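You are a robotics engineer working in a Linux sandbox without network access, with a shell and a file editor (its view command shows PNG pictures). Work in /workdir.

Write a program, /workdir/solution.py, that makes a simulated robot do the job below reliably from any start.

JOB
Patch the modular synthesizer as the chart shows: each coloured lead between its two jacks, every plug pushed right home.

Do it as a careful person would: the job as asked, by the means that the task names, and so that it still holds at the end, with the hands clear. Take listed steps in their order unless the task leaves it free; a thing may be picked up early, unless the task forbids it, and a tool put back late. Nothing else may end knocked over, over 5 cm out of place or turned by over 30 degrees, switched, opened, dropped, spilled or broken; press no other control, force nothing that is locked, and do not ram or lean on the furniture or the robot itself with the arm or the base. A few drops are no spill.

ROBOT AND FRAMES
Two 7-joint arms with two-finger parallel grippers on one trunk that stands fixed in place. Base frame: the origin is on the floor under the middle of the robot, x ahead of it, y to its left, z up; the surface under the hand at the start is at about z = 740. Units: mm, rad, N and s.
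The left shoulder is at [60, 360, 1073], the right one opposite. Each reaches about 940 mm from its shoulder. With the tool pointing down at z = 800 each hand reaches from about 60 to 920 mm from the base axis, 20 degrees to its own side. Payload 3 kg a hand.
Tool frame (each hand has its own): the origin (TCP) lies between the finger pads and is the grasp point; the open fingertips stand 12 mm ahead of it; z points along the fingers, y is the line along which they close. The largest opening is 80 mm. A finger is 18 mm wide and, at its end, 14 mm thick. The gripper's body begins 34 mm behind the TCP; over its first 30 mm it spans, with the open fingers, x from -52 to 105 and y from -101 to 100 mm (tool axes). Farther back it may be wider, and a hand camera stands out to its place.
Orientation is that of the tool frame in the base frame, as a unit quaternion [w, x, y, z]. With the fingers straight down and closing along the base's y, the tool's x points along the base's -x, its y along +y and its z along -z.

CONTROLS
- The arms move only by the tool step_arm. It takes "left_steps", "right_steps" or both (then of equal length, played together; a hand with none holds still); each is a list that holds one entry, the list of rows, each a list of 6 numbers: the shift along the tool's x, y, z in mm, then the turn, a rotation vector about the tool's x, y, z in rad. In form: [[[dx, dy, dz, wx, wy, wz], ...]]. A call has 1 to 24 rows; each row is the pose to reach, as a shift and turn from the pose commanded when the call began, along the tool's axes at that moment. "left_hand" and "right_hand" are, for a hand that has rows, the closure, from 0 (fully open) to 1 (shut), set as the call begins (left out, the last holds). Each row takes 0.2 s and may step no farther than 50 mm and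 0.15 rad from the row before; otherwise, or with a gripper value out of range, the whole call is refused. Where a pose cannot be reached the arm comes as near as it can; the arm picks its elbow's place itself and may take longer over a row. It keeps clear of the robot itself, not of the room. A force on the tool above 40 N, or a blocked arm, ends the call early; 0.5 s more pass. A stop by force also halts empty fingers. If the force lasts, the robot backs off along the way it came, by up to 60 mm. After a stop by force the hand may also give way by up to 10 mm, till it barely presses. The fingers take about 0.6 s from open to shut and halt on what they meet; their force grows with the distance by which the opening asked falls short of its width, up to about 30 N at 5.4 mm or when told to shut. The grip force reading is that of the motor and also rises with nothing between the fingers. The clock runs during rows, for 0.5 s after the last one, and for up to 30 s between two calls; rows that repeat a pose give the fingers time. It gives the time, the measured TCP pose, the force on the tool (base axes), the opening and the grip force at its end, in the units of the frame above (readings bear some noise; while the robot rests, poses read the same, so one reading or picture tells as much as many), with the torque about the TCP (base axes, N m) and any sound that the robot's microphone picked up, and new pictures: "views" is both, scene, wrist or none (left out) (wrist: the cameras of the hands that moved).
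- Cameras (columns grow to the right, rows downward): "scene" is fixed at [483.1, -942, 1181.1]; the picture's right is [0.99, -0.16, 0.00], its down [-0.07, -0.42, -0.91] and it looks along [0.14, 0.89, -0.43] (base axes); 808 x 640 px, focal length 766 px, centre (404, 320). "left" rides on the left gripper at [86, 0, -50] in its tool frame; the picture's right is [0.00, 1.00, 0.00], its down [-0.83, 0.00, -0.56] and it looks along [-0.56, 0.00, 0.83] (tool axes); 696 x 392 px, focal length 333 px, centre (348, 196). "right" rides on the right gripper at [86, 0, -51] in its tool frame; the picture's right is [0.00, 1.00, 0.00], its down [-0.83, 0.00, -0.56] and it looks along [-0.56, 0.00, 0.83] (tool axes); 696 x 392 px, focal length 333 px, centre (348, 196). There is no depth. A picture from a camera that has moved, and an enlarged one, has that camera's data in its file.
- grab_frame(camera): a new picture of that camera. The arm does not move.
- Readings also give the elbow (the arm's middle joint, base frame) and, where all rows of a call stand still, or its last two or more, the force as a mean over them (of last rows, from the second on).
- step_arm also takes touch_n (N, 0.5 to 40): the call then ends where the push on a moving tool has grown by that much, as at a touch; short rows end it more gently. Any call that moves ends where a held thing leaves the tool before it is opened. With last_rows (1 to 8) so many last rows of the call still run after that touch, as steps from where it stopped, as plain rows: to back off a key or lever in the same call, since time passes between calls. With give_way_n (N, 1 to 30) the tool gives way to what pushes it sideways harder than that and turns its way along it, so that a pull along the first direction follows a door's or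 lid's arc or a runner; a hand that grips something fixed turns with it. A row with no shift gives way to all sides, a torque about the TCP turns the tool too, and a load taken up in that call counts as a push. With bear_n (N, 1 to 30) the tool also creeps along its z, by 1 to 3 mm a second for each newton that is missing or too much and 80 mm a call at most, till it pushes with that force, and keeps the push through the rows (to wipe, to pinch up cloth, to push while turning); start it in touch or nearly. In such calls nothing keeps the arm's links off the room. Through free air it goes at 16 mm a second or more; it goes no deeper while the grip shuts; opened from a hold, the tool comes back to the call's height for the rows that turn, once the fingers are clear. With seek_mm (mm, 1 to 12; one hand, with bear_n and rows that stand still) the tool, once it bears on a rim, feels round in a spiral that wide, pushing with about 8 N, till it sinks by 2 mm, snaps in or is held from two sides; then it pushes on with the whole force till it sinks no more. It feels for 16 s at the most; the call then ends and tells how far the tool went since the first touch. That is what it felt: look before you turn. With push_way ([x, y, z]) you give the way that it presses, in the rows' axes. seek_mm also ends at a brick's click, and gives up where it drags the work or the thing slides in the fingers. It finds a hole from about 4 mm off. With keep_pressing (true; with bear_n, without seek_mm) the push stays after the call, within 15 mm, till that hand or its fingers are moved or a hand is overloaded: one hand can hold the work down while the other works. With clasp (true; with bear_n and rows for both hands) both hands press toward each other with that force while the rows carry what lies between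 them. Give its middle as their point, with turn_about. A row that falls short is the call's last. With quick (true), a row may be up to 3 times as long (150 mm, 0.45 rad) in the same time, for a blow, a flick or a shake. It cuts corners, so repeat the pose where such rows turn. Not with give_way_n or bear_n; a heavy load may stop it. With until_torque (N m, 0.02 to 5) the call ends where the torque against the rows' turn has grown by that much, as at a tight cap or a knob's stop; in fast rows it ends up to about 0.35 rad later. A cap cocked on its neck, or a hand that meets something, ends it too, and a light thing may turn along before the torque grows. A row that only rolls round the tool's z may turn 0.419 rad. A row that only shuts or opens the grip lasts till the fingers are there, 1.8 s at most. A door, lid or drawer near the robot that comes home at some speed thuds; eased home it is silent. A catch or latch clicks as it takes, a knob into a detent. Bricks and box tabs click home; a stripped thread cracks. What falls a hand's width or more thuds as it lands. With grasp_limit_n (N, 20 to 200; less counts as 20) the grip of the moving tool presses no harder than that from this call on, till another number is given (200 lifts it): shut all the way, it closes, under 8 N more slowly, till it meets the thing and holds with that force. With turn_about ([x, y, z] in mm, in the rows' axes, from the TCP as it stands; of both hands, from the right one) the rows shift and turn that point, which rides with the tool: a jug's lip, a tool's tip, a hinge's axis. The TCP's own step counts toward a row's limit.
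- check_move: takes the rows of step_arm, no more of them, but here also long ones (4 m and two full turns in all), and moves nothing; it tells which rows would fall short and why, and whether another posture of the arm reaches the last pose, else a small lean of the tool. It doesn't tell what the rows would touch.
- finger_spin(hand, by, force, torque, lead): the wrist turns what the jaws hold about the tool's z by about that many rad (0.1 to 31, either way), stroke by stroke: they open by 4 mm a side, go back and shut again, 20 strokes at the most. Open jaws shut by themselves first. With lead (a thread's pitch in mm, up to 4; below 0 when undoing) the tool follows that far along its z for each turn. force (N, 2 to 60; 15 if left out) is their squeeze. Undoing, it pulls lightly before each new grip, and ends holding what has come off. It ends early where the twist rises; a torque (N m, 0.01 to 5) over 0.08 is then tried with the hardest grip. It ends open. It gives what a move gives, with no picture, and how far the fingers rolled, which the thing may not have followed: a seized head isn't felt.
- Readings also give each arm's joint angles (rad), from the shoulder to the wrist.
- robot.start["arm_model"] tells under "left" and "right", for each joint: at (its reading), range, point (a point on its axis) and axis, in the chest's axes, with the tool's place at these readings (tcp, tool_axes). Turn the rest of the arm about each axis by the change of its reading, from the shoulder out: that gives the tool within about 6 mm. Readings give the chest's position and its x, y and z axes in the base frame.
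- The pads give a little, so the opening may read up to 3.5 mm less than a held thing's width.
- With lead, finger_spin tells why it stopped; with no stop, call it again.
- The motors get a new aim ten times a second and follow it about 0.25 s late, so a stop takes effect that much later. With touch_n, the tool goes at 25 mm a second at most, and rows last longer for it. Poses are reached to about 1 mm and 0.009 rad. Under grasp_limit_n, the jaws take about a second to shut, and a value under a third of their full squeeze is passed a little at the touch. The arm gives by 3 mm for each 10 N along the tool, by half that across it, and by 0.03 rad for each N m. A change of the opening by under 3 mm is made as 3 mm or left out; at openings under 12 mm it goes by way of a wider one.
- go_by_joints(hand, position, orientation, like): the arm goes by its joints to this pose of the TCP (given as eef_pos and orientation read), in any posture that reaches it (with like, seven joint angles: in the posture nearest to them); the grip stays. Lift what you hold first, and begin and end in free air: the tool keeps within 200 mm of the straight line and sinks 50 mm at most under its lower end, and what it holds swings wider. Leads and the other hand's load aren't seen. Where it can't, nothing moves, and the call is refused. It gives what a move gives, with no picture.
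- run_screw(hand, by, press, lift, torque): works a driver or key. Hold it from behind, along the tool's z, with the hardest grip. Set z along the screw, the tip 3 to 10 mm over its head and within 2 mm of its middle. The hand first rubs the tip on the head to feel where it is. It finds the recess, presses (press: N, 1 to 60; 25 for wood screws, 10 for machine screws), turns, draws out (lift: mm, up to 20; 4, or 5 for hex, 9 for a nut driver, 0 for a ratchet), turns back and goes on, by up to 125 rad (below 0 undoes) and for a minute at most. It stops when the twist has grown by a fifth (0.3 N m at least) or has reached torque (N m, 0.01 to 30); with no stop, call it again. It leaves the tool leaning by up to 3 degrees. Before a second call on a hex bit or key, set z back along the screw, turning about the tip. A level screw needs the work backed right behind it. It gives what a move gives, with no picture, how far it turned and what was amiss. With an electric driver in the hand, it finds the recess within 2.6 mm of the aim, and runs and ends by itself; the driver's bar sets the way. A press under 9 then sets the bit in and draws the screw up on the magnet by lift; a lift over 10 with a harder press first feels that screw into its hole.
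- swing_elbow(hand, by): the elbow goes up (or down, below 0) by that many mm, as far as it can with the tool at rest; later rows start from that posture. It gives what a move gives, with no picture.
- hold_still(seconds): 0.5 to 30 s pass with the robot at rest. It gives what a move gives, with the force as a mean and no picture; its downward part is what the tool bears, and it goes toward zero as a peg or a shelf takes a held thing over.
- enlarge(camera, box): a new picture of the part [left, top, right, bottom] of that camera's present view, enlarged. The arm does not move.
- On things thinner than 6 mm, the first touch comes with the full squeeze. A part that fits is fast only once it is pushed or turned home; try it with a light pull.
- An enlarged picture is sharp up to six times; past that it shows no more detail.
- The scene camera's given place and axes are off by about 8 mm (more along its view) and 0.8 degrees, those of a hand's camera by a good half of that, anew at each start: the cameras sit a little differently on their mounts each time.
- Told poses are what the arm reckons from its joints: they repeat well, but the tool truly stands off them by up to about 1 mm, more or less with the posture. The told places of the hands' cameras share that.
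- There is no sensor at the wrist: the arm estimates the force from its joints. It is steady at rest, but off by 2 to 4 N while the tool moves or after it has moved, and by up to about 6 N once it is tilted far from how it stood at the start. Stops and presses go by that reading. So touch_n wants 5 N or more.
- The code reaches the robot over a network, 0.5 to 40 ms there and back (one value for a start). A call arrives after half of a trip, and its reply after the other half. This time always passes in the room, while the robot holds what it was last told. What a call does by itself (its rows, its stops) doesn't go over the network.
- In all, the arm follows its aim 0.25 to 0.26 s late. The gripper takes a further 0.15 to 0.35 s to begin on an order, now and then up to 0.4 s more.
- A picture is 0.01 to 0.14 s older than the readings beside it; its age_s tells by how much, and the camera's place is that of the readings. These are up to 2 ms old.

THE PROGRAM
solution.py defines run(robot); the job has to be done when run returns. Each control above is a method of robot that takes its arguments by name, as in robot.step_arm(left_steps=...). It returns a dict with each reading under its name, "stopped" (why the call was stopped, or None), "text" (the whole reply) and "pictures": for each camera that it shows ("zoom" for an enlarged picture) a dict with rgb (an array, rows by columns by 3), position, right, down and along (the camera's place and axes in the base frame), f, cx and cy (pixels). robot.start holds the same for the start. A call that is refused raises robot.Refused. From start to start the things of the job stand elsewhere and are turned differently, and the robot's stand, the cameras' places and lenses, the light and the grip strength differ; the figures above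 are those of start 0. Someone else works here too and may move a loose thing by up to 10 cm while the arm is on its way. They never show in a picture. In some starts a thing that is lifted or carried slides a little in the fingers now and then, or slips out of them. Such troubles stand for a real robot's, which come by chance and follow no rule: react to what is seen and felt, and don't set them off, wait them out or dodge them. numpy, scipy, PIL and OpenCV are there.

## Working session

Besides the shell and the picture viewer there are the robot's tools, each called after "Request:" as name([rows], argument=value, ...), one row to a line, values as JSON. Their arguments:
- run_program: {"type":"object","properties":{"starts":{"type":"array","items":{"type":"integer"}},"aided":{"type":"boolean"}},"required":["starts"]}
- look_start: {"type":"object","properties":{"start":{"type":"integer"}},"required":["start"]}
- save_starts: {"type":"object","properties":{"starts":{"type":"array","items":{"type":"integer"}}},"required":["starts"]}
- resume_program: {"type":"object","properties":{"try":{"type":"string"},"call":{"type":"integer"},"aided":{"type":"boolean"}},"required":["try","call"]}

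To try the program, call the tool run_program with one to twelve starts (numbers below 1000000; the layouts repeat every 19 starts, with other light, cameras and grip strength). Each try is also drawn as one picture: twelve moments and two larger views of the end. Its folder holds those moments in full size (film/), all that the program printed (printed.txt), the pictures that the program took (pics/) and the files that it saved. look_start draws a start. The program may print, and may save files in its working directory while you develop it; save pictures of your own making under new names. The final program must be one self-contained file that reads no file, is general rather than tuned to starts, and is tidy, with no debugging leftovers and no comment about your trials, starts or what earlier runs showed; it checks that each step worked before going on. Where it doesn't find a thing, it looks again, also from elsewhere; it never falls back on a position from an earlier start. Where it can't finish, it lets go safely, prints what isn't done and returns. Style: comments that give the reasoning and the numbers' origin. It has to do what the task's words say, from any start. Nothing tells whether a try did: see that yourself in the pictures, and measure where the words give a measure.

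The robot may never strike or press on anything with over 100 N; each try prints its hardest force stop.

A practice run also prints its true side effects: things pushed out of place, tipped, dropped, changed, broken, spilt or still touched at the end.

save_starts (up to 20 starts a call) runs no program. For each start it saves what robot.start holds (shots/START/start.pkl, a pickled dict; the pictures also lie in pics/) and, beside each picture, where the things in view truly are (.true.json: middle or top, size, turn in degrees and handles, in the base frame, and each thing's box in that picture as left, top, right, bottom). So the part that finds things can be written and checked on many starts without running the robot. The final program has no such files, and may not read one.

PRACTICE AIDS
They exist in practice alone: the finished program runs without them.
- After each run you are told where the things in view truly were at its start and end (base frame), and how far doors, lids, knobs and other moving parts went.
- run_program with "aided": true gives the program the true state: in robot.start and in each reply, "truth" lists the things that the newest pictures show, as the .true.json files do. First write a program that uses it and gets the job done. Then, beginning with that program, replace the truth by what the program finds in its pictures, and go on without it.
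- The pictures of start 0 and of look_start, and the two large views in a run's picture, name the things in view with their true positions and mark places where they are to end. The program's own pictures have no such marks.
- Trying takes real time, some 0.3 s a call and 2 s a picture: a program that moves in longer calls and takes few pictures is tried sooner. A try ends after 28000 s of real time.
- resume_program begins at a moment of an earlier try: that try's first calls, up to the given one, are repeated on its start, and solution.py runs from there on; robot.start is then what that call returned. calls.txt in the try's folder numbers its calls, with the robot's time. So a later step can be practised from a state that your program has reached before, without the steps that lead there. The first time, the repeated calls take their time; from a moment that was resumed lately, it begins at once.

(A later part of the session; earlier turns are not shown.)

```bash
cd /workdir; ls; ls src dev runs; cat dev/build.sh; cat src/a_head.py src/b_view.py
```

```text
__pycache__
dev
pics
runs
shots
solution.py
src
start0
dev:
_all.py
a.png
b.png
ba0.py
build.sh
cal008.pkl
col.py
dbg.py
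e1.py
e2.py
e3.py
e4.py
e5.py
k1.py
k2.py
k3.py
kin.py
lib0.py
m0.png
m1.png
m2.png
m3.png
m4.png
mont.py
rng.py
t1.py
t2.py
tl.py
x1.py

runs:
002_start0
003_start0
004_start0
005_start0
006_start0
007_start0
008_start0
008_start11
008_start12
008_start18
008_start6
008_start7
009_start0
009_start1
009_start10
009_start11
009_start2
009_start3
009_start4
009_start5
009_start6
009_start7
009_start8
009_start9

src:
a_head.py
b_view.py
c_panel.py
d_chart.py
e_plug.py
f_hands.py
#!/bin/bash
# build.sh [extra files]: solution.py = src + extras
cd /workdir; cat src/[a-z]_*.py > solution.py
for f in "$@"; do cat dev/$f.py >> solution.py; done
python3 -m py_compile solution.py && wc -l solution.py
"""Patch the modular synthesizer as its chart shows.

A plug lies on the table but has to go in upright, between neighbours 34 mm away, and only a hand
that holds it from behind has room for that. So one hand (the giver) picks the plug up by its front
end and holds it out, and the other (the inserter) takes it along its axis and pushes it home.

Lengths are in mm, forces in N and angles in degrees; places are in the base frame unless said.
"""
import itertools

import cv2
import numpy as np
from scipy.optimize import least_squares
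from scipy.spatial import cKDTree
from scipy.spatial.transform import Rotation

# The synthesizer, from the middle of its front row of jacks: x to its back, y to its left.
# The jacks stand on a 34 mm grid in two rows 36 mm apart, each in a dark ring.
JACKS = {
    "SEQ CLOCK": (0, 187), "SEQ GATE": (0, 153), "SEQ PITCH": (36, 187),
    "OSC PITCH": (36, 119), "OSC SINE": (36, 85), "OSC RAMP": (0, 85),
    "ENV GATE": (0, 51), "ENV OUT": (36, 17), "LFO SINE": (0, -17), "LFO SQUARE": (36, -51),
    "FILTER IN": (36, -85), "FILTER CUTOFF": (0, -85), "FILTER OUT": (0, -119),
    "AMP LEVEL": (36, -153), "AMP OUT": (36, -187), "AMP IN": (0, -187),
}
JACK_XY = np.array(list(JACKS.values()), float)
RING_RADIUS = 6.2
CASE_X, CASE_Y, CASE_HEIGHT = (-24.0, 112.0), 218.0, 52.0
TABLE_Z = 740.0  # from the task; the panel's measured height refines it

# A plug, measured back from the front face of its body: pin ahead, then body, sleeve and cord.
PIN, BODY, SLEEVE = 14.0, 26.0, 10.0
BODY_RADIUS, CORD_RADIUS, CORD_LENGTH = 5.45, 2.0, 296.0
HUES = {"red": 0, "orange": 24, "yellow": 47, "green": 138, "blue": 222, "purple": 270}

UP = np.array([0.0, 0.0, 1.0])
DOWN = np.diag([-1.0, 1.0, -1.0])  # fingers down, camera toward the robot


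class Trouble(Exception):
    """A step did not work; the caller looks again and tries anew."""


# ---------------------------------------------------------------------------- geometry

def unit(v):
    v = np.asarray(v, float)
    return v / np.maximum(np.linalg.norm(v, axis=-1, keepdims=True), 1e-9)


def turn(axis, degrees):
    return Rotation.from_euler(axis, degrees, degrees=True).as_matrix()


def from_rotvec(vector):
    return Rotation.from_rotvec(vector).as_matrix()


def to_rotvec(matrix):
    return Rotation.from_matrix(matrix).as_rotvec()


def heading(v):
    return np.degrees(np.arctan2(v[1], v[0]))


def level(degrees):
    """The level unit vector with this heading."""
    return turn("z", degrees)[:, 0]


def wrap(degrees):
    return (degrees + 180.0) % 360.0 - 180.0


def at_height(point, z):
    return np.array([point[0], point[1], z], float)


def upright(yaw, lean=0.0):
    """Fingers down, turned by yaw; a lean of 34 makes the hand's camera look straight down."""
    return turn("z", yaw) @ turn("y", lean) @ DOWN


# ---------------------------------------------------------------------------- pictures

class View:
    """A picture of a hand's camera, with the camera's place corrected by its mounting error."""

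    def __init__(self, picture, hand, tool, mount, gain, solids=()):
        self.rgb = np.asarray(picture["rgb"]).astype(np.float32) / np.float32(gain)
        self.f = picture["f"]
        self.centre = np.array([picture["cx"], picture["cy"]]) - 0.5  # in array indices
        self.told_place = np.array(picture["position"], float)
        self.told_axes = np.array([picture[k] for k in ("right", "down", "along")], float).T
        self.hand, self.tool, self.solids = hand, tool, solids
        self.remount(mount)
        self._colours = None

    def remount(self, mount):
        """mount: the camera's shift (mm) and turn (rad) from its told place, in tool axes."""
        axes = self.tool[1]
        self.place = self.told_place + axes @ mount[:3]
        self.axes = from_rotvec(axes @ mount[3:]) @ self.told_axes

    def project(self, points):
        local = (np.asarray(points, float) - self.place) @ self.axes
        return self.centre + self.f * local[..., :2] / np.maximum(local[..., 2:], 1.0)

    def ray(self, pixels):
        local = (np.asarray(pixels, float) - self.centre) / self.f
        return np.concatenate([local, np.ones_like(local[..., :1])], -1) @ self.axes.T

    def on_plane(self, pixels, z):
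        ray = self.ray(pixels)
        return self.place + ray * (z - self.place[2]) / np.minimum(ray[..., 2:], -1e-3)

    def inside(self, points, margin=0):
        pixels = self.project(points)
        return np.all((pixels >= margin) & (pixels < np.array(self.rgb.shape[1::-1]) - margin), -1)

    def shows(self, points):
        """Which points are in the picture and not behind one of the solids (the hands)."""
        shown = self.inside(points, 3)
        for place, axes, low, high in self.solids:
            eye = (self.place - place) @ axes
            way = (points - place) @ axes - eye
            way = np.where(np.abs(way) < 1e-6, 1e-6, way)
            near, far = np.sort([(low - eye) / way, (high - eye) / way], axis=0)
            shown &= np.maximum(near.max(-1), 0.1) > np.minimum(far.min(-1), 1.0)
        return shown

    def sample(self, image, points, outside=0.0):
        """The values of an image of this view at the points' pixels."""
        pixels = np.clip(self.project(points), -9, 9999).astype(np.float32)
        rows = pixels if pixels.ndim == 3 else pixels.reshape(-1, 1, 2)
        values = cv2.remap(image, rows, None, cv2.INTER_LINEAR, borderValue=float(outside))
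        return values.reshape(pixels.shape[:-1])

    def brightness(self):
        return np.log(self.rgb.mean(2) + 8.0)

    def mask(self, colour=None):
        """1 where the picture shows this lead colour (any of them if None), else 0."""
        if self._colours is None:
            rgb = cv2.GaussianBlur(self.rgb, (0, 0), 0.6)
            hue = cv2.cvtColor(rgb, cv2.COLOR_RGB2HSV)[..., 0]
            off = np.abs(wrap(hue[..., None] - np.float32(list(HUES.values()))))
            # Leads are 0.5 to 0.85 saturated; half of that marks their edge. The 12 keeps the
            # grain of dark parts from passing as colour.
            strength = np.ptp(rgb, axis=2) / (rgb.max(2) + 12.0)
            needed = np.float32([0.42, 0.45, 0.42, 0.27, 0.33, 0.25])[off.argmin(2)]
            self._colours = np.where((strength > needed) & (off.min(2) < 25), off.argmin(2), -1)
        if colour is None:
            return np.float32(self._colours >= 0)
        return np.float32(self._colours == list(HUES).index(colour))


def white_balance(rgb):
    """Table and panel fill most of a picture from above, and they are nearly grey."""
    pixels = np.asarray(rgb, float).reshape(-1, 3)
    pixels = pixels[pixels.mean(1) >= np.median(pixels.mean(1))]
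    return np.median(pixels / np.maximum(pixels.mean(1, keepdims=True), 1.0), axis=0)


def grid(x_range, y_range, z, step=1.0):
    x, y = np.meshgrid(np.arange(*x_range, step), np.arange(*y_range, step), indexing="ij")
    return np.stack([x, y, np.full_like(x, z, float)], -1)


def circle(count):
    angles = np.arange(count) * 2 * np.pi / count
    return np.stack([np.cos(angles), np.sin(angles), np.zeros(count)], -1)
```

```bash
cd /workdir; cat src/c_panel.py src/d_chart.py
```

```text
# ---------------------------------------------------------------------------- the panel

class Panel:
    """Where the synthesizer stands: the middle of its front row of jacks, and its yaw."""

    def __init__(self, origin, yaw):
        self.origin, self.yaw = np.array(origin, float), float(yaw)
        self.axes = turn("z", yaw)
        self.z = self.origin[2]
        self.table = self.z - CASE_HEIGHT
        self.jacks = self.origin + JACK_XY @ self.axes[:, :2].T

    def local(self, points):
        return (np.asarray(points, float) - self.origin) @ self.axes

    def distance(self, points):
        """How far points are from the case, seen from above; below 0 inside it."""
        local = self.local(points)
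        x = np.maximum(CASE_X[0] - local[..., 0], local[..., 0] - CASE_X[1])
        y = np.abs(local[..., 1]) - CASE_Y
        return np.hypot(np.maximum(x, 0), np.maximum(y, 0)) + np.minimum(np.maximum(x, y), 0)


def find_rings(view, z, x_range, y_range):
    """The places on the plane z that are dark in a ring and brighter all round it."""
    points = grid(x_range, y_range, z)
    plan = cv2.GaussianBlur(view.sample(view.brightness(), points), (0, 0), 0.7)

    def shifted(offset):
        move = np.float32([[1, 0, -offset[1]], [0, 1, -offset[0]]])
        return cv2.warpAffine(plan, move, plan.shape[::-1])

    steps = [shifted(way * (RING_RADIUS + 1.8)) - shifted(way * (RING_RADIUS - 1.6))
             for way in circle(10)]
    score = np.sort(steps, axis=0)[2] * view.inside(points, 8)  # a label may spoil two ways
    return points[(score > 0.07) & (score >= cv2.dilate(score, np.ones((13, 13))))]


def fit_ring(view, guess, share=0.7):
    """The middle of the ring near guess, from at least that share of its outer edge, or None."""
    ways, radii = circle(48), np.arange(3.6, 9.0, 0.1)
    brightness, coloured = view.brightness(), view.mask()
    middle = np.array(guess, float)
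    for _ in range(3):
        points = middle + ways[:, None] * radii[:, None]
        rise = cv2.GaussianBlur(view.sample(brightness, points), (15, 1), 2.5)
        rise = rise[:, 8:] - rise[:, :-8]
        edge = radii[4:-4][rise.argmax(1)]
        seen = (rise.max(1) > 0.08) & (view.sample(coloured, points, 1).max(1) < 0.5)
        if seen.mean() < share:
            return None
        edges = (middle + ways * edge[:, None])[seen, :2]
        fit = least_squares(
            lambda c: np.append(np.linalg.norm(edges - c[:2], axis=1) - c[2], c[2] - RING_RADIUS),
            [*middle[:2], RING_RADIUS], loss="cauchy", f_scale=0.2)
        middle[:2] = fit.x[:2]
    round_enough = (np.abs(fit.fun[:-1]) < 0.45).sum() >= share * len(ways)
    return middle if round_enough and abs(fit.x[2] - RING_RADIUS) < 0.7 else None


def match_panel(rings, z):
    """The panel whose jacks lie on most of the rings, or None if fewer than 11 of the 16 do.

    The pattern shifted along itself matches 9 jacks at the most, so 11 leaves no doubt.
    """
    if len(rings) < 11:
        return None
    tree, best = cKDTree(rings[:, :2]), (0.0, None)
    for yaw in np.arange(-60.0, 60.0, 0.75):
        pattern = JACK_XY @ turn("z", yaw)[:2, :2].T
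        origins = (rings[:, None, :2] - pattern).reshape(-1, 2)
        misses = tree.query(origins[:, None] + pattern, distance_upper_bound=9.0)[0]
        scores = np.maximum(1 - (misses / 9.0) ** 2, 0).sum(1)
        if scores.max() > best[0]:
            best = (scores.max(), Panel([*origins[scores.argmax()], z], yaw))
    matched = (tree.query(best[1].jacks[:, :2])[0] < 9.0).sum()
    return best[1] if matched >= 11 else None


def sight_jacks(view, panel):
    """The jacks that a view shows near their expected places, as (indices, pixels)."""
    low, high = panel.jacks.min(0) - 30, panel.jacks.max(0) + 30
    rings = find_rings(view, panel.z, (low[0], high[0]), (low[1], high[1]))
    misses, indices = cKDTree(panel.jacks).query(rings)
    fits = [(i, fit_ring(view, ring)) for ring, miss, i in zip(rings, misses, indices) if miss < 14]
    fits = [(i, view.project(ring)) for i, ring in fits if ring is not None]
    return [i for i, _ in fits], np.array([pixel for _, pixel in fits])


def calibrate(views, panel):
    """Fit the panel's place and both cameras' mounting errors to the rings in all the views.

    Each view may also stand off by the arm's own error. The task gives the sizes: about 4 mm and
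    0.5 degrees for a mount, under 1 mm for an arm. Returns the panel, the mounts and the misfit.
    """
    sights = [(view, *sight_jacks(view, panel)) for view in views]
    sights = [sight for sight in sights if len(sight[1]) >= 3]
    mount_size = np.repeat([4.0, np.radians(0.5)], 3)
    arm_size = np.repeat([0.4, np.radians(0.05)], 3)

    def unpack(x):
        mounts = dict(zip(("left", "right"), x[4:16].reshape(2, 6) * mount_size))
        return Panel(panel.origin + x[:3], panel.yaw + x[3]), mounts

    def misses(x):
        fitted, mounts = unpack(x)
        result = []
        for (view, index, pixels), own in zip(sights, x[16:].reshape(-1, 6)):
            view.remount(mounts[view.hand] + own * arm_size)
            result.append((view.project(fitted.jacks[index]) - pixels).ravel() * 333 / view.f)
        return np.concatenate(result)

    x = np.zeros(16 + 6 * len(sights))
    for scale in (20.0, 0.5):  # first in plain squares, then deaf to a misread ring
        x = least_squares(lambda x: np.append(np.arcsinh(misses(x) / scale) * scale / 0.15, x[4:]),
                          x).x
    misfit = np.median(np.abs(misses(x)))
    fitted, mounts = unpack(x)
    for view in views:
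        view.remount(mounts[view.hand])
    return fitted, mounts, misfit


# ---------------------------------------------------------------------------- the chart

def find_dots(views):
    """The round coloured spots in views from one place, as (leftward, upward) slopes of their
    rays and their colours."""
    ahead = views[0].axes[:, 2]
    left = unit(np.cross(UP, ahead))
    frame = np.stack([left, np.cross(ahead, left), ahead], 1)
    dots, colours = [], []
    for view in views:
        mask = np.uint8(view.mask())
        depth = cv2.GaussianBlur(cv2.distanceTransform(mask, cv2.DIST_L2, 5), (0, 0), 1.0)
        peaks = (depth > 2.8) & (depth < 20) & (depth >= cv2.dilate(depth, np.ones((9, 9))))
        for row, column in np.argwhere(peaks):
            rays = view.ray([column, row] + circle(24)[:, :2] * (2 * depth[row, column] + 2))
            if view.sample(view.mask(), view.place + 100 * rays, 1).mean() > 0.45:
                continue  # a bar or a patch, not a dot with a thin line at it
            ray = view.ray([column, row]) @ frame
            dot = ray[:2] / ray[2]
            if all(np.linalg.norm(dot - other) > 0.008 for other in dots):
                core = np.s_[row - 2:row + 3, column - 2:column + 3]
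                dots.append(dot)
                colours.append(max(HUES, key=lambda colour: view.mask(colour)[core].sum()))
    return np.array(dots), colours


def read_chart(views):
    """The chart's diagram is a drawing of the panel with a coloured dot on each jack in use.

    Three neighbouring dots taken for three neighbouring jacks give a trial map from the picture to
    the panel, which is then grown into a homography. Returns {colour: (jack, jack)}, or None.
    """
    dots, colours = find_dots(views)
    if len(dots) < 6:
        return None
    jack_tree = cKDTree(JACK_XY)
    jack_triples = JACK_XY[[(i, *pair) for i, near in enumerate(jack_tree.query(JACK_XY, 7)[1])
                            for pair in itertools.permutations(near[1:], 2)]]
    dots_h = np.column_stack([dots, np.ones(len(dots))])
    trials = []
    for i, near in enumerate(cKDTree(dots).query(dots, 4)[1]):
        for pair in itertools.combinations(near[1:], 2):
            maps = np.linalg.pinv(dots_h[[i, *pair]]) @ jack_triples
            # The pattern is the same upside down: up has to be the back row and left the left.
            maps = maps[(maps[:, 1, 0] > 500 / 3) & (maps[:, 0, 1] > 500 / 3)
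                        & (np.linalg.det(maps[:, :2]) < 0)]
            placed = dots_h @ maps
            trials += zip((jack_tree.query(placed)[0] < 10).sum(1), placed)
    best = {}
    for _, placed in sorted(trials, key=lambda trial: -trial[0])[:60]:
        for tolerance in (10, 12, 10, 8, 4):
            misses, jacks = jack_tree.query(placed)
            near = misses < tolerance
            homography = None
            if near.sum() >= 6:
                homography = cv2.findHomography(dots[near], JACK_XY[jacks[near]])[0]
            if homography is None:
                break
            placed = cv2.perspectiveTransform(dots[None], homography)[0]
        else:
            found = {int(jacks[i]): colours[i] for i in np.flatnonzero(near)}
            best = max(best, found, key=len)
    chart = {colour: tuple(jack for jack in sorted(best) if best[jack] == colour)
             for colour in HUES if colour in best.values()}
    return chart if len(best) >= 6 and all(len(pair) == 2 for pair in chart.values()) else None
```

```bash
cd /workdir; cat src/e_plug.py src/f_hands.py
```

```text
# ---------------------------------------------------------------------------- plugs

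class Plug:
    """A plug's pose: the middle of its body's front face and the way its pin points."""

    def __init__(self, front, way, match=1.0):
        self.front, self.way, self.match = np.array(front, float), unit(way), match

    @property
    def tip(self):
        return self.front + PIN * self.way

    def seen_from(self, tool):
        return Plug((self.front - tool[0]) @ tool[1], self.way @ tool[1], self.match)

    def carried_by(self, tool):
        return Plug(tool[0] + tool[1] @ self.front, tool[1] @ self.way, self.match)


def outline(eye, plug):
    """Points on a plug's coloured outline as seen from eye, and their outward normals.

    The pin is bare metal and hardly shows against table or panel, so it is left out.
    """
    sight = unit(plug.front - BODY / 2 * plug.way - eye)
    side = unit(np.cross(plug.way, sight))
    ahead = unit(plug.way - (plug.way @ sight) * sight)
    rim = np.cross(plug.way, side)
    rim *= np.sign(rim @ ahead + 1e-9)
    slant = abs(plug.way @ sight)
    rings = [(back, BODY_RADIUS) for back in np.arange(1.5, BODY - 1, 1.5)]
    hidden = 1.5 + 4.0 * slant / np.sqrt(1.001 - slant ** 2)  # of the sleeve, by the body's edge
    rings += [(BODY + back, 3.7 - 0.13 * back) for back in np.arange(hidden, SLEEVE - 0.9, 1.5)]
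    points = [plug.front - back * plug.way + sign * radius * side
              for back, radius in rings for sign in (-1, 1)]
    normals = [sign * side for _ in rings for sign in (-1, 1)]
    for share in (0.1, 0.3, 0.45, 0.55, 0.65, 0.75, 0.82):
        rest = np.sqrt(1 - share ** 2)
        for sign in (-1, 1):
            spoke = BODY_RADIUS * (sign * share * side + rest * rim)
            normal = unit(sign * share * slant * side + rest * ahead)
            if share > 0.4 or plug.way @ sight > 0:  # else the pin is in front of the rim
                points.append(plug.front + spoke)
                normals.append(normal)
            if share > 0.7:  # the shoulder, beside the sleeve
                points.append(plug.front - BODY * plug.way - spoke)
                normals.append(-normal)
    return np.array(points), np.array(normals)


def find_edges(view, colour, points, normals, reach):
    """How far along each normal (mm) the colour ends, nearest to the point; NaN if it doesn't."""
    pixel = np.linalg.norm(points[0] - view.place) / view.f
    step = pixel / 2
    offsets = np.arange(-np.ceil(reach / step) - 8, np.ceil(reach / step) + 9) * step
    lines = points[:, None] + normals[:, None] * offsets[:, None]
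    inside = cv2.blur(view.sample(view.mask(colour), lines), (5, 1))
    ends = (inside[:, :-1] >= 0.5) & (inside[:, 1:] < 0.5) & (np.abs(offsets[1:]) <= reach + pixel)
    end = np.where(ends, np.abs(offsets[1:]), np.inf).argmin(1)
    # The mask's border moves with blur and shade; the steepest change beside it does not.
    channels = [view.sample(np.ascontiguousarray(view.rgb[..., k]), lines) for k in range(3)]
    change = cv2.GaussianBlur(np.linalg.norm(np.diff(channels, axis=2), axis=0), (7, 1), 1.5)
    beside = np.abs(np.arange(change.shape[1]) - end[:, None]) <= 3
    weight = np.where(beside, change, 0) ** 4 + beside * 1e-9
    found = weight @ (offsets[1:] - step / 2) / weight.sum(1)
    return np.where(ends.any(1), found, np.nan)


def fit_plug(views, colour, guess, doubts, reach=4.0):
    """Fit a plug to its outline in the views, starting from guess.

    doubts(plug) gives what else is known about it, as errors in standard deviations. The result's
    match is the share of the outline in sight that lies on an edge of the colour.
    """
    across = np.linalg.svd(guess.way[None])[2][1:]

    def posed(x):
        return Plug(guess.front + x[:3], guess.way + x[3:5] / 20 @ across)

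    x, match = np.zeros(5), 0.0
    for reach in (reach, reach, reach / 2, reach / 2, 1.0, 0.7):
        plug, edges, in_sight = posed(x), [], 0
        for view in views:
            points, normals = outline(view.place, plug)
            shown = view.shows(points + normals)
            in_sight += shown.sum()
            offsets = find_edges(view, colour, points, normals, reach)
            used = shown & np.isfinite(offsets)
            arms = points[used] - plug.front
            edges.append((arms, normals[used], offsets[used]))
        arms, normals, offsets = (np.concatenate(part) for part in zip(*edges))
        if len(offsets) < 8:
            return Plug(guess.front, guess.way, 0.0)

        def misses(x):
            moved = posed(x)
            swing = np.cross(plug.way, moved.way)
            shifts = moved.front - plug.front + np.cross(swing, arms)
            return (shifts * normals).sum(1) - offsets

        scale = max(reach / 3, 0.2)
        x = least_squares(lambda x: np.append(np.arctan(misses(x) / scale) * scale / 0.3,
                                              doubts(posed(x))), x).x
        match = (np.abs(misses(x)) < 0.6).sum() / max(in_sight, 1)
    return Plug(posed(x).front, posed(x).way, match)


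def lying_at(z):
    """What is known of a plug that lies on a top at z: it may have one end on a cord."""
    return lambda plug: [(plug.front[2] - z - BODY_RADIUS) / 1.5, plug.way[2] / 0.06]


def find_plugs(view, colour, z):
    """The plugs of this colour that lie on a top at z, the best match first."""
    corners = view.on_plane([[0, 0], [695, 0], [0, 391], [695, 391]], z)
    low, high = np.clip([corners.min(0), corners.max(0)], [200, -620, z], [1000, 620, z])
    if min(high[:2] - low[:2]) < 30:
        return []
    points = grid((low[0], high[0]), (low[1], high[1]), z + BODY_RADIUS)
    mask = view.mask(colour)
    thick = cv2.blur(view.sample(mask, points), (7, 7))
    count, labels = cv2.connectedComponents(np.uint8(thick > 0.85))
    plugs = []
    for label in range(1, count):
        blob = points[labels == label]
        if not 8 < len(blob) < 900:
            continue
        shifts = grid((-9, 10), (-9, 10), 0, 1.5).reshape(-1, 1, 3)
        best = (0.0, None)
        for angle in range(0, 360, 8):
            plug = Plug(blob.mean(0) + BODY / 2 * level(angle), level(angle))
            edge, normals = outline(view.place, plug)
            cord = plug.front - np.arange(BODY, BODY + SLEEVE + 6, 2.0)[:, None] * plug.way
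            step = (view.sample(mask, edge - 1.8 * normals + shifts)
                    * (1 - view.sample(mask, edge + 1.8 * normals + shifts))).mean(1)
            scores = step * (0.4 + 0.6 * view.sample(mask, cord + shifts).mean(1))
            if scores.max() > best[0]:
                best = (scores.max(), Plug(plug.front + shifts[scores.argmax(), 0], plug.way))
        if best[0] > 0.55:
            plug = fit_plug([view], colour, best[1], lying_at(z), 2.0)
            plugs.append(Plug(plug.front, plug.way, best[0]))
    return sorted(plugs, key=lambda plug: -plug.match)


# ---------------------------------------------------------------------------- the arms

HANDS = ("left", "right")
OTHER = {"left": "right", "right": "left"}
SIDE = {"left": 1.0, "right": -1.0}


def hand_boxes(opening):
    """The gripper as boxes (low, high) in tool axes: fingers, their cranks, body, box, camera."""
    gap = opening / 2
    boxes = [((-9, gap, -12), (9, gap + 14, 12)), ((-11, gap + 4, -36), (11, gap + 28, -8))]
    boxes += [((low[0], -high[1], low[2]), (high[0], -low[1], high[2])) for low, high in boxes]
    boxes += [((-24, -101, -46), (24, 101, -34)), ((-33, -103, -110), (33, 103, -46)),
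              ((-52, -22, -110), (-30, 22, -48)), ((68, -17, -70), (106, 17, -34))]
    return np.array(boxes, float)


class Arms:
    """The robot's controls in terms of poses in the base frame."""

    def __init__(self, robot):
        self.robot, self.state = robot, dict(robot.start)
        self.mount = {hand: np.zeros(6) for hand in HANDS}
        self.gain = {hand: np.ones(3) for hand in HANDS}
        self.lens = {hand: self.view(hand, robot.start["pictures"][hand]) for hand in HANDS}
        self.shoulder = {hand: np.add(robot.start["chest position"],
                                      robot.start["arm_model"][hand]["point"][0]) for hand in HANDS}

    def call(self, control, **arguments):
        reply = getattr(self.robot, control)(**arguments)
        self.state.update(reply)
        return reply

    def pose(self, hand):
        w, x, y, z = self.state[hand + "_orientation"]
        place = np.array(self.state[hand + "_eef_pos"], float)
        return place, Rotation.from_quat([x, y, z, w]).as_matrix()

    def force(self, hand):
        return np.array(self.state[hand + "_wrist_force"], float)

    def opening(self, hand):
        return self.state[hand + "_opening"]

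    def view(self, hand, picture):
        solids = [(*self.pose(other), low - 1, high + 1) for other in HANDS
                  for low, high in hand_boxes(self.opening(other))[:7 if other == hand else 8]]
        return View(picture, hand, self.pose(hand), self.mount[hand], self.gain[hand], solids)

    def look(self, hand, at=None, width=None):
        """A picture of the hand's camera; with at, an enlarged one about width mm wide there."""
        if at is None:
            return self.view(hand, self.call("grab_frame", camera=hand)["pictures"][hand])
        lens = self.lens[hand]
        lens.remount(self.mount[hand])
        place, axes = self.pose(hand)
        point = lens.tool[0] + lens.tool[1] @ ((at - place) @ axes)
        depth = max((point - lens.place) @ lens.axes[:, 2], 1.0)
        return self.enlarge(hand, lens.project(point), width * lens.f / depth)

    def enlarge(self, hand, pixel, width):
        size = np.array(self.lens[hand].rgb.shape[1::-1])
        half = size * np.clip(width / size[0], 1 / 6, 0.95) / 2
        middle = np.clip(pixel, half, size - half)
        box = [int(round(side)) for side in (*(middle - half), *(middle + half))]
        return self.view(hand, self.call("enlarge", camera=hand, box=box)["pictures"]["zoom"])

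    def attitude(self, hand, place, axes):
        """An orientation as a tilt from straight down and a twist that the last joint can follow.

        That joint turns 164 degrees either way from where the camera points 45 degrees outward of
        the shoulder, so the twist is counted from there. Also returns how far off that it is.
        """
        sine = np.cross(-UP, axes[:, 2])
        tilt = unit(sine) * np.arctan2(np.linalg.norm(sine), -axes[2, 2])
        twist = heading(-(from_rotvec(tilt).T @ axes)[:, 0])
        middle = heading(place - 207 * axes[:, 2] - self.shoulder[hand]) - 45 * SIDE[hand]
        return tilt, middle + wrap(twist - middle), abs(wrap(twist - middle))

    def spare_reach(self, hand, place, axes):
        """How many mm the pose lies inside the hand's reach; below 0 if it can't be taken.

        From the arm's model: the wrist is 207 mm behind the TCP and 88 mm off the tool's axis, and
        the elbow lets it be 215 to 719 mm from the shoulder.
        """
        to_flange = place - 207 * axes[:, 2] - self.shoulder[hand]
        outward = unit(to_flange - (to_flange @ axes[:, 2]) * axes[:, 2])
        span = np.linalg.norm(to_flange - 88 * outward)
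        return min(712 - span, span - 250, 3 * (156 - self.attitude(hand, place, axes)[2]))

    def move(self, goals, speed=200.0, opening=None, **options):
        """Take hands along straight lines to goals, {hand: (place, axes)}; axes None keeps them.

        Returns whether the move was ended by the touch that the options asked for.
        """
        paths, rows = {}, 1.0
        for hand, (place, axes) in goals.items():
            start, start_axes = self.pose(hand)
            tilt, twist, _ = self.attitude(hand, start, start_axes)
            end = self.attitude(hand, place, start_axes if axes is None else axes)
            shift, swing, spin = place - start, end[0] - tilt, end[1] - twist
            if axes is None or abs(wrap(spin)) < 8:
                spin = wrap(spin)
            paths[hand] = (start, shift, tilt, swing, twist, spin)
            rows = max(rows, np.linalg.norm(shift) / (0.2 * speed),
                       np.hypot(np.linalg.norm(swing), np.radians(spin)) / 0.125)
        calls = int(np.ceil(rows / 21))
        count = int(np.ceil(rows / calls))
        # Easing in and out keeps a hanging lead from swinging, and the last picture sharp.
        shares = np.cumsum([0.3, 0.7] + [1.0] * (count - 2) + [0.7, 0.3] if count > 1 else [1.0])
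        for part in range(calls):
            steps = {}
            for hand, (start, shift, tilt, swing, twist, spin) in paths.items():
                place, axes = self.pose(hand)
                steps[hand] = [
                    [*(start + s * shift - place) @ axes,
                     *to_rotvec(axes.T @ from_rotvec(tilt + s * swing) @ upright(twist + s * spin))]
                    for s in (part + shares / shares[-1]) / calls]
            if self.step(steps, opening, **options):
                return True
        for hand, (place, _) in goals.items():
            if np.linalg.norm(self.pose(hand)[0] - place) > 15:
                raise Trouble(f"the {hand} hand fell short of its goal")
        return False

    def step(self, steps, opening=None, **options):
        for hand, rows in steps.items():
            options[hand + "_steps"] = [np.array(rows, float).tolist()]
            if opening is not None:
                options[hand + "_hand"] = float(1 - opening / 80)
        stopped = self.call("step_arm", **options)["stopped"]
        if stopped and "as much as was asked" not in stopped:
            raise Trouble(stopped)
        return bool(stopped)

    def go(self, hand, place, axes=None, **options):
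        return self.move({hand: (np.array(place, float), axes)}, **options)

    def grip(self, hand, opening):
        self.step({hand: [np.zeros(6)] * 2}, opening)
        return self.opening(hand)
```

```bash
cd /workdir; for f in dev/dbg.py dev/tl.py dev/t1.py dev/t2.py dev/x1.py dev/kin.py dev/k3.py dev/mont.py; do echo "#### $f"; cat $f; done
```

```text
#### dev/dbg.py


# ============================================================================ development only
import pickle, time, traceback
np.set_printoptions(precision=1, suppress=True, linewidth=200)
_count = itertools.count()
_view, _call = Arms.view, Arms.call
def log(*a): print(*a, flush=True)
def _dbg_view(self, hand, picture):
    v = _view(self, hand, picture)
    v.n = next(_count)
    p = dict(picture); p["rgb"] = cv2.imencode(".png", np.asarray(p["rgb"]), [cv2.IMWRITE_PNG_COMPRESSION, 1])[1]
    who = [f.name for f in traceback.extract_stack()[:-1] if f.name not in ("look", "enlarge", "<listcomp>")][-1]
    pickle.dump(dict(picture=p, hand=hand, tool=v.tool, mount=self.mount[hand], gain=self.gain[hand], solids=v.solids,
                     truth=self.state.get("truth"), who=who, call=getattr(self, "calls", 0)), open(f"v{v.n:03d}.pkl", "wb"))
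    log(f"    v{v.n:03d} {hand} {who} f={v.f:.0f}")
    return v
def _dbg_call(self, control, **kw):
    self.calls = getattr(self, "calls", 0) + 1
    r = _call(self, control, **kw)
    if control not in ("grab_frame", "enlarge"):
        who = [f.name for f in traceback.extract_stack()[:-1] if f.name not in ("go", "move", "step", "grip")][-1]
        opts = {k: (round(v, 2) if isinstance(v, float) else v) for k, v in kw.items() if not k.endswith("_steps") and k != "push_way"}
        heard = [l for l in r["text"].split("\n") if l.startswith("heard")]
        for h in HANDS:
            if h + "_steps" in kw or kw.get("hand") == h:
                log(f"    c{self.calls} t={r['time_s']} {who} {h[0].upper()} p={np.array(r[h+'_eef_pos'])} F={np.array(r[h+'_wrist_force'])} op={r[h+'_opening']}"
                    f" q={np.array(r[h+'_joint angles'])} {opts or ''} {heard or ''} {(r['stopped'] or '')[:90]}")
    return r
Arms.view, Arms.call = _dbg_view, _dbg_call
#### dev/tl.py
import pickle,glob,time,sys,os
src=''.join(open(f).read() for f in sorted(glob.glob('/workdir/src/[a-z]_*.py')))
open('/workdir/dev/_all.py','w').write(src)
sys.path.insert(0,'/workdir/dev')
from _all import *
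np.set_printoptions(precision=2, suppress=True, linewidth=170)
def old(s,n,gain=None,mount=np.zeros(6)):
    p=pickle.load(open(f'/workdir/runs/008_start{s}/p{n:03d}.pkl','rb'))
    v=View(p,p['cam'],p['pose_'+p['cam']],mount,white_balance(p['rgb']) if gain is None else gain); v.truth=p['truth']; return v
def load(run,n):
    d=pickle.load(open(f'/workdir/runs/{run}/v{n:03d}.pkl','rb')); p=d['picture']; p['rgb']=cv2.imdecode(p['rgb'],1)
    v=View(p,d['hand'],d['tool'],d['mount'],d['gain'],d['solids']); v.truth=d['truth']; v.who=d['who']; v.raw=p['rgb']; v.n=n; v.call=d['call']; return v
def show(ims,cols=2,scale=1.0,out='/workdir/dev/m0.png'):
    L=[]
    for im in ims:
        if isinstance(im,View):
            t=f'{getattr(im,"n","")} {getattr(im,"who","")} {im.hand}'; im=np.clip(getattr(im,'draw',im.rgb),0,255).astype(np.uint8).copy()
            im=cv2.resize(im,None,fx=scale,fy=scale,interpolation=cv2.INTER_AREA); cv2.putText(im,t,(4,14),0,.45,(255,255,0),1,cv2.LINE_AA)
        else: im=cv2.resize(np.clip(im,0,255).astype(np.uint8),None,fx=scale,fy=scale,interpolation=cv2.INTER_AREA)
        L.append(im)
    h=max(i.shape[0] for i in L); w=max(i.shape[1] for i in L); M=np.zeros((h*(-(-len(L)//cols)),w*cols,3),np.uint8)
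    for k,i in enumerate(L): M[k//cols*h:k//cols*h+i.shape[0],k%cols*w:k%cols*w+i.shape[1]]=i
    cv2.imwrite(out,M[...,::-1])
def mark(v,pts,col=(255,255,255),r=1):
    if not hasattr(v,'draw'): v.draw=np.clip(v.rgb,0,255).astype(np.uint8).copy()
    for u in v.project(np.array(pts).reshape(-1,3)):
        if np.abs(u).max()<5000: cv2.circle(v.draw,(int(round(u[0])),int(round(u[1]))),r,col,-1 if r<3 else 1)
def markplug(v,p):
    pts,nr=outline(v.place,p); s=v.shows(pts+nr); mark(v,pts[s]); mark(v,pts[~s],(255,0,255)); mark(v,[p.tip],(0,255,255),2)
#### dev/t1.py
from tl import *
res={}
for s in (0,6,7,11,12,18):
    t=time.time()
    V={n:old(s,n) for n in (0,2,4,5,6,8,10,12,14,16,18,20)}
    rings=np.vstack([find_rings(V[n],792,(450,950),(-400,400)) for n in (4,5,6,8)])
    P=match_panel(rings,792); t1=time.time()
    print(s,len(rings),P and (P.origin,P.yaw))
    if P is None: P=match_panel(np.vstack([find_rings(V[n],792,(450,950),(-400,400)) for n in (14,16,4,5)]),792)
    print([len(sight_jacks(v,P)[0]) for v in V.values()]); t2=time.time()
    P2,M,mis=calibrate(list(V.values()),P)
    print('  ',P2.origin,round(P2.yaw,2),mis,{k:(m[:3],np.degrees(m[3:])) for k,m in M.items()},t1-t,time.time()-t2)
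    res[s]=(P2.origin,P2.yaw,M)
    P2,M,mis=calibrate([V[n] for n in (4,5,6,8,10,12,14,16)],P2)
    print('  ',P2.origin,round(P2.yaw,2),mis,{k:(m[:3],np.degrees(m[3:])) for k,m in M.items()})
pickle.dump(res,open('cal008.pkl','wb'))
#### dev/t2.py
from tl import *
cal=pickle.load(open('cal008.pkl','rb'))
ims=[]
for s in (0,6,7,11,12,18):
    M=cal[s][2]
    for n,cols in ((4,('yellow','purple','blue')),(5,('red','orange','green'))):
        v=old(s,n); v.remount(M[v.hand]); t=time.time()
        for c in cols:
            out=[]
            for p in find_plugs(v,c,740):
                T=[t for t in v.truth if t['name']==c+' plug']
                e=min(((p.front-11*p.way-t['centre'],wrap(heading(p.way)-t['yaw']-90)) for t in T),key=lambda e:np.linalg.norm(e[0]))
                out.append(f'{p.match:.2f} {e[0].round(1)} {e[1]:.0f}'); markplug(v,p)
            print(s,c,out)
        ims.append(v)
    print(time.time()-t)
show(ims[:8],2)
#### dev/x1.py
def run(robot):
    A=Arms(robot); T0=time.time()
    def both(p,yaw,lean,roll=0,**kw):
        A.move({h:(np.array(p,float)*[1,-SIDE[h],1],turn('z',-SIDE[h]*yaw)@turn('x',-SIDE[h]*roll)@upright(0,lean)) for h in HANDS},**kw)
    both([690,-200,1030],0,34,opening=0)
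    V=[A.look(h) for h in HANDS]
    for v in V: A.gain[v.hand]=white_balance(v.rgb)
    P=match_panel(np.vstack([find_rings(v,792,(450,950),(-450,450)) for v in V]),792)
    log('PANEL',P and (P.origin,P.yaw))
    both([640,-300,1050],0,34)
    for h in HANDS:
        A.look(h)
        for c in (232,464):
            for r in (110,260): A.enlarge(h,(c,r),348)
    def rel(p,yaw,lean,roll=0):
        A.move({h:(P.origin+P.axes@(np.array(p,float)*[1,-SIDE[h],1]),P.axes@turn('z',-SIDE[h]*yaw)@turn('x',-SIDE[h]*roll)@upright(0,lean)) for h in HANDS})
        return [A.look(h) for h in HANDS]
    rel([-130,-160,390],5,-22)
    for h in HANDS:
        for c in (170,348,526): A.enlarge(h,(c,225),278)
    C=[]
    C+=rel([-40,-160,110],0,-10)
    C+=rel([90,-160,150],0,50)
    C+=rel([10,-150,120],85,10)
    C+=rel([10,-170,150],170,25)
    C+=rel([20,-190,120],170,-10)
    P,M,mis=calibrate(C,P)
    log('PANEL',P.origin,P.yaw,mis,M,time.time()-T0)
#### dev/kin.py
import pickle,numpy as np
from scipy.spatial.transform import Rotation as Rot
np.set_printoptions(precision=2, suppress=True, linewidth=160)
st=pickle.load(open('/workdir/shots/0/start.pkl','rb'))
DOWN=np.diag([-1.,1,-1])
def Rz(a): return Rot.from_euler('z',a,degrees=True).as_matrix()
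def Ry(a): return Rot.from_euler('y',a,degrees=True).as_matrix()
def Rx(a): return Rot.from_euler('x',a,degrees=True).as_matrix()
def rod(a,t):
    K=np.array([[0,-a[2],a[1]],[a[2],0,-a[0]],[-a[1],a[0],0]]); return np.eye(3)+np.sin(t)*K+(1-np.cos(t))*K@K
class Arm:
    def __init__(s,h):
        m=st['arm_model'][h]; s.q0=np.array(m['at']); s.rng=np.array(m['range']); s.P=np.array(m['point'])+[0,0,1073]; s.A=np.array(m['axis']); s.A/=np.linalg.norm(s.A,axis=1)[:,None]
        s.tcp=np.array(m['tcp'])+[0,0,1073]; s.R=np.array(m['tool_axes']).T
    def fk(s,q):
        R=np.eye(3);t=np.zeros(3);Ps=[];As=[]
        for i in range(7):
            p=R@s.P[i]+t;a=R@s.A[i];Ps.append(p);As.append(a)
            M=rod(a,q[i]-s.q0[i]);R=M@R;t=M@(t-p)+p
        return R@s.tcp+t,R@s.R,np.array(Ps),np.array(As)
    def ik(s,p,R,q,n=60):
        q=q.copy()
        for _ in range(n):
            x,Q,P,A=s.fk(q)
            e=np.concatenate([(p-x)/300,Rot.from_matrix(R@Q.T).as_rotvec()])
            J=np.vstack([np.cross(A,x-P).T/300,A.T])
            if np.linalg.norm(e)<1e-3: break
            dq=J.T@np.linalg.solve(J@J.T+1e-3*np.eye(6),e); dq*=min(1,.2/np.abs(dq).max())
            q=np.clip(q+dq,s.rng[:,0],s.rng[:,1])
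        return q,np.linalg.norm(e),np.linalg.svd(J)[1][-1],P[3]
#### dev/k3.py
from kin import *
AR={h:Arm(h) for h in ('left','right')}
def split(R):
    z=R[:,2]; ax=np.cross([0,0,-1.],z); s=np.linalg.norm(ax); tilt=ax/s*np.arctan2(s,-z[2]) if s>1e-9 else np.zeros(3)
    M=Rot.from_rotvec(tilt).as_matrix().T@R@DOWN
    return tilt,np.degrees(np.arctan2(M[1,0],M[0,0]))
def follow(h,q,p1,R1,n=25):
    A=AR[h]; p0,R0,_,_=A.fk(q); sd=1 if h=='right' else -1
    t0,w0=split(R0);t1,w1=split(R1)
    c=70*sd
    w0=(w0-c+180)%360-180+c; w1=(w1-c+180)%360-180+c
    m6=9
    for s in np.linspace(0,1,n)[1:]:
        R=Rot.from_rotvec(t0+s*(t1-t0)).as_matrix()@Rz(w0+s*(w1-w0))@DOWN
        q,e,sv,el=A.ik(p0+s*(p1-p0),R,q,15); m6=min(m6,sv)
    return q,e,m6
for t,lam in ((35,10),(40,10),(45,10)):
  for a in (0,10,20,30):
    print('t',t,'a',a)
    for H in ([500,0,1080],[440,-150,920],[440,150,920],[600,-150,920],[600,150,920],[620,0,920]):
        H=np.array(H,float);tt=np.radians(t);u=np.array([-np.sin(np.radians(a)),-np.cos(np.radians(a)),0])
        d=u*np.sin(tt)-np.array([0,0,np.cos(tt)]); n=u*np.cos(tt)+np.array([0,0,np.sin(tt)])
        Rg=np.stack([d,np.cross(-n,d),-n],1); Ri=np.stack([n,np.cross(d,n),d],1)@Ry(lam)
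        q,_,_=follow('right',AR['right'].q0,np.array([480,-150,780.]),Rz(20)@DOWN)
        qg,eg,sg=follow('right',q,H,Rg)
        qi,ei,si=follow('left',AR['left'].q0,H-24*d,Ri)
        print('  ',H,'G',qg,round(eg,3),round(sg,2),' I',qi,round(ei,3),round(si,2), Ri[2,2].round(2))
#### dev/mont.py
import sys,pickle,numpy as np
from PIL import Image,ImageDraw
def load(f):
    if f.endswith('.pkl'): return Image.fromarray(np.asarray(pickle.load(open(f,'rb'))['rgb']))
    return Image.open(f).convert('RGB')
out=sys.argv[1]; cols=int(sys.argv[2]); sc=float(sys.argv[3]); fs=sys.argv[4:]
ims=[load(f) for f in fs]
ims=[i.resize((int(i.width*sc),int(i.height*sc)),Image.LANCZOS) for i in ims]
w=max(i.width for i in ims); rows=[ims[i:i+cols] for i in range(0,len(ims),cols)]
H=sum(max(i.height for i in r) for r in rows)
M=Image.new('RGB',(w*cols,H)); y=0;k=0
for r in rows:
    for j,i in enumerate(r):
        M.paste(i,(j*w,y)); ImageDraw.Draw(M).text((j*w+3,y+3),fs[k].split('/')[-1],fill=(255,255,0));k+=1
    y+=max(i.height for i in r)
M.save(out)
```

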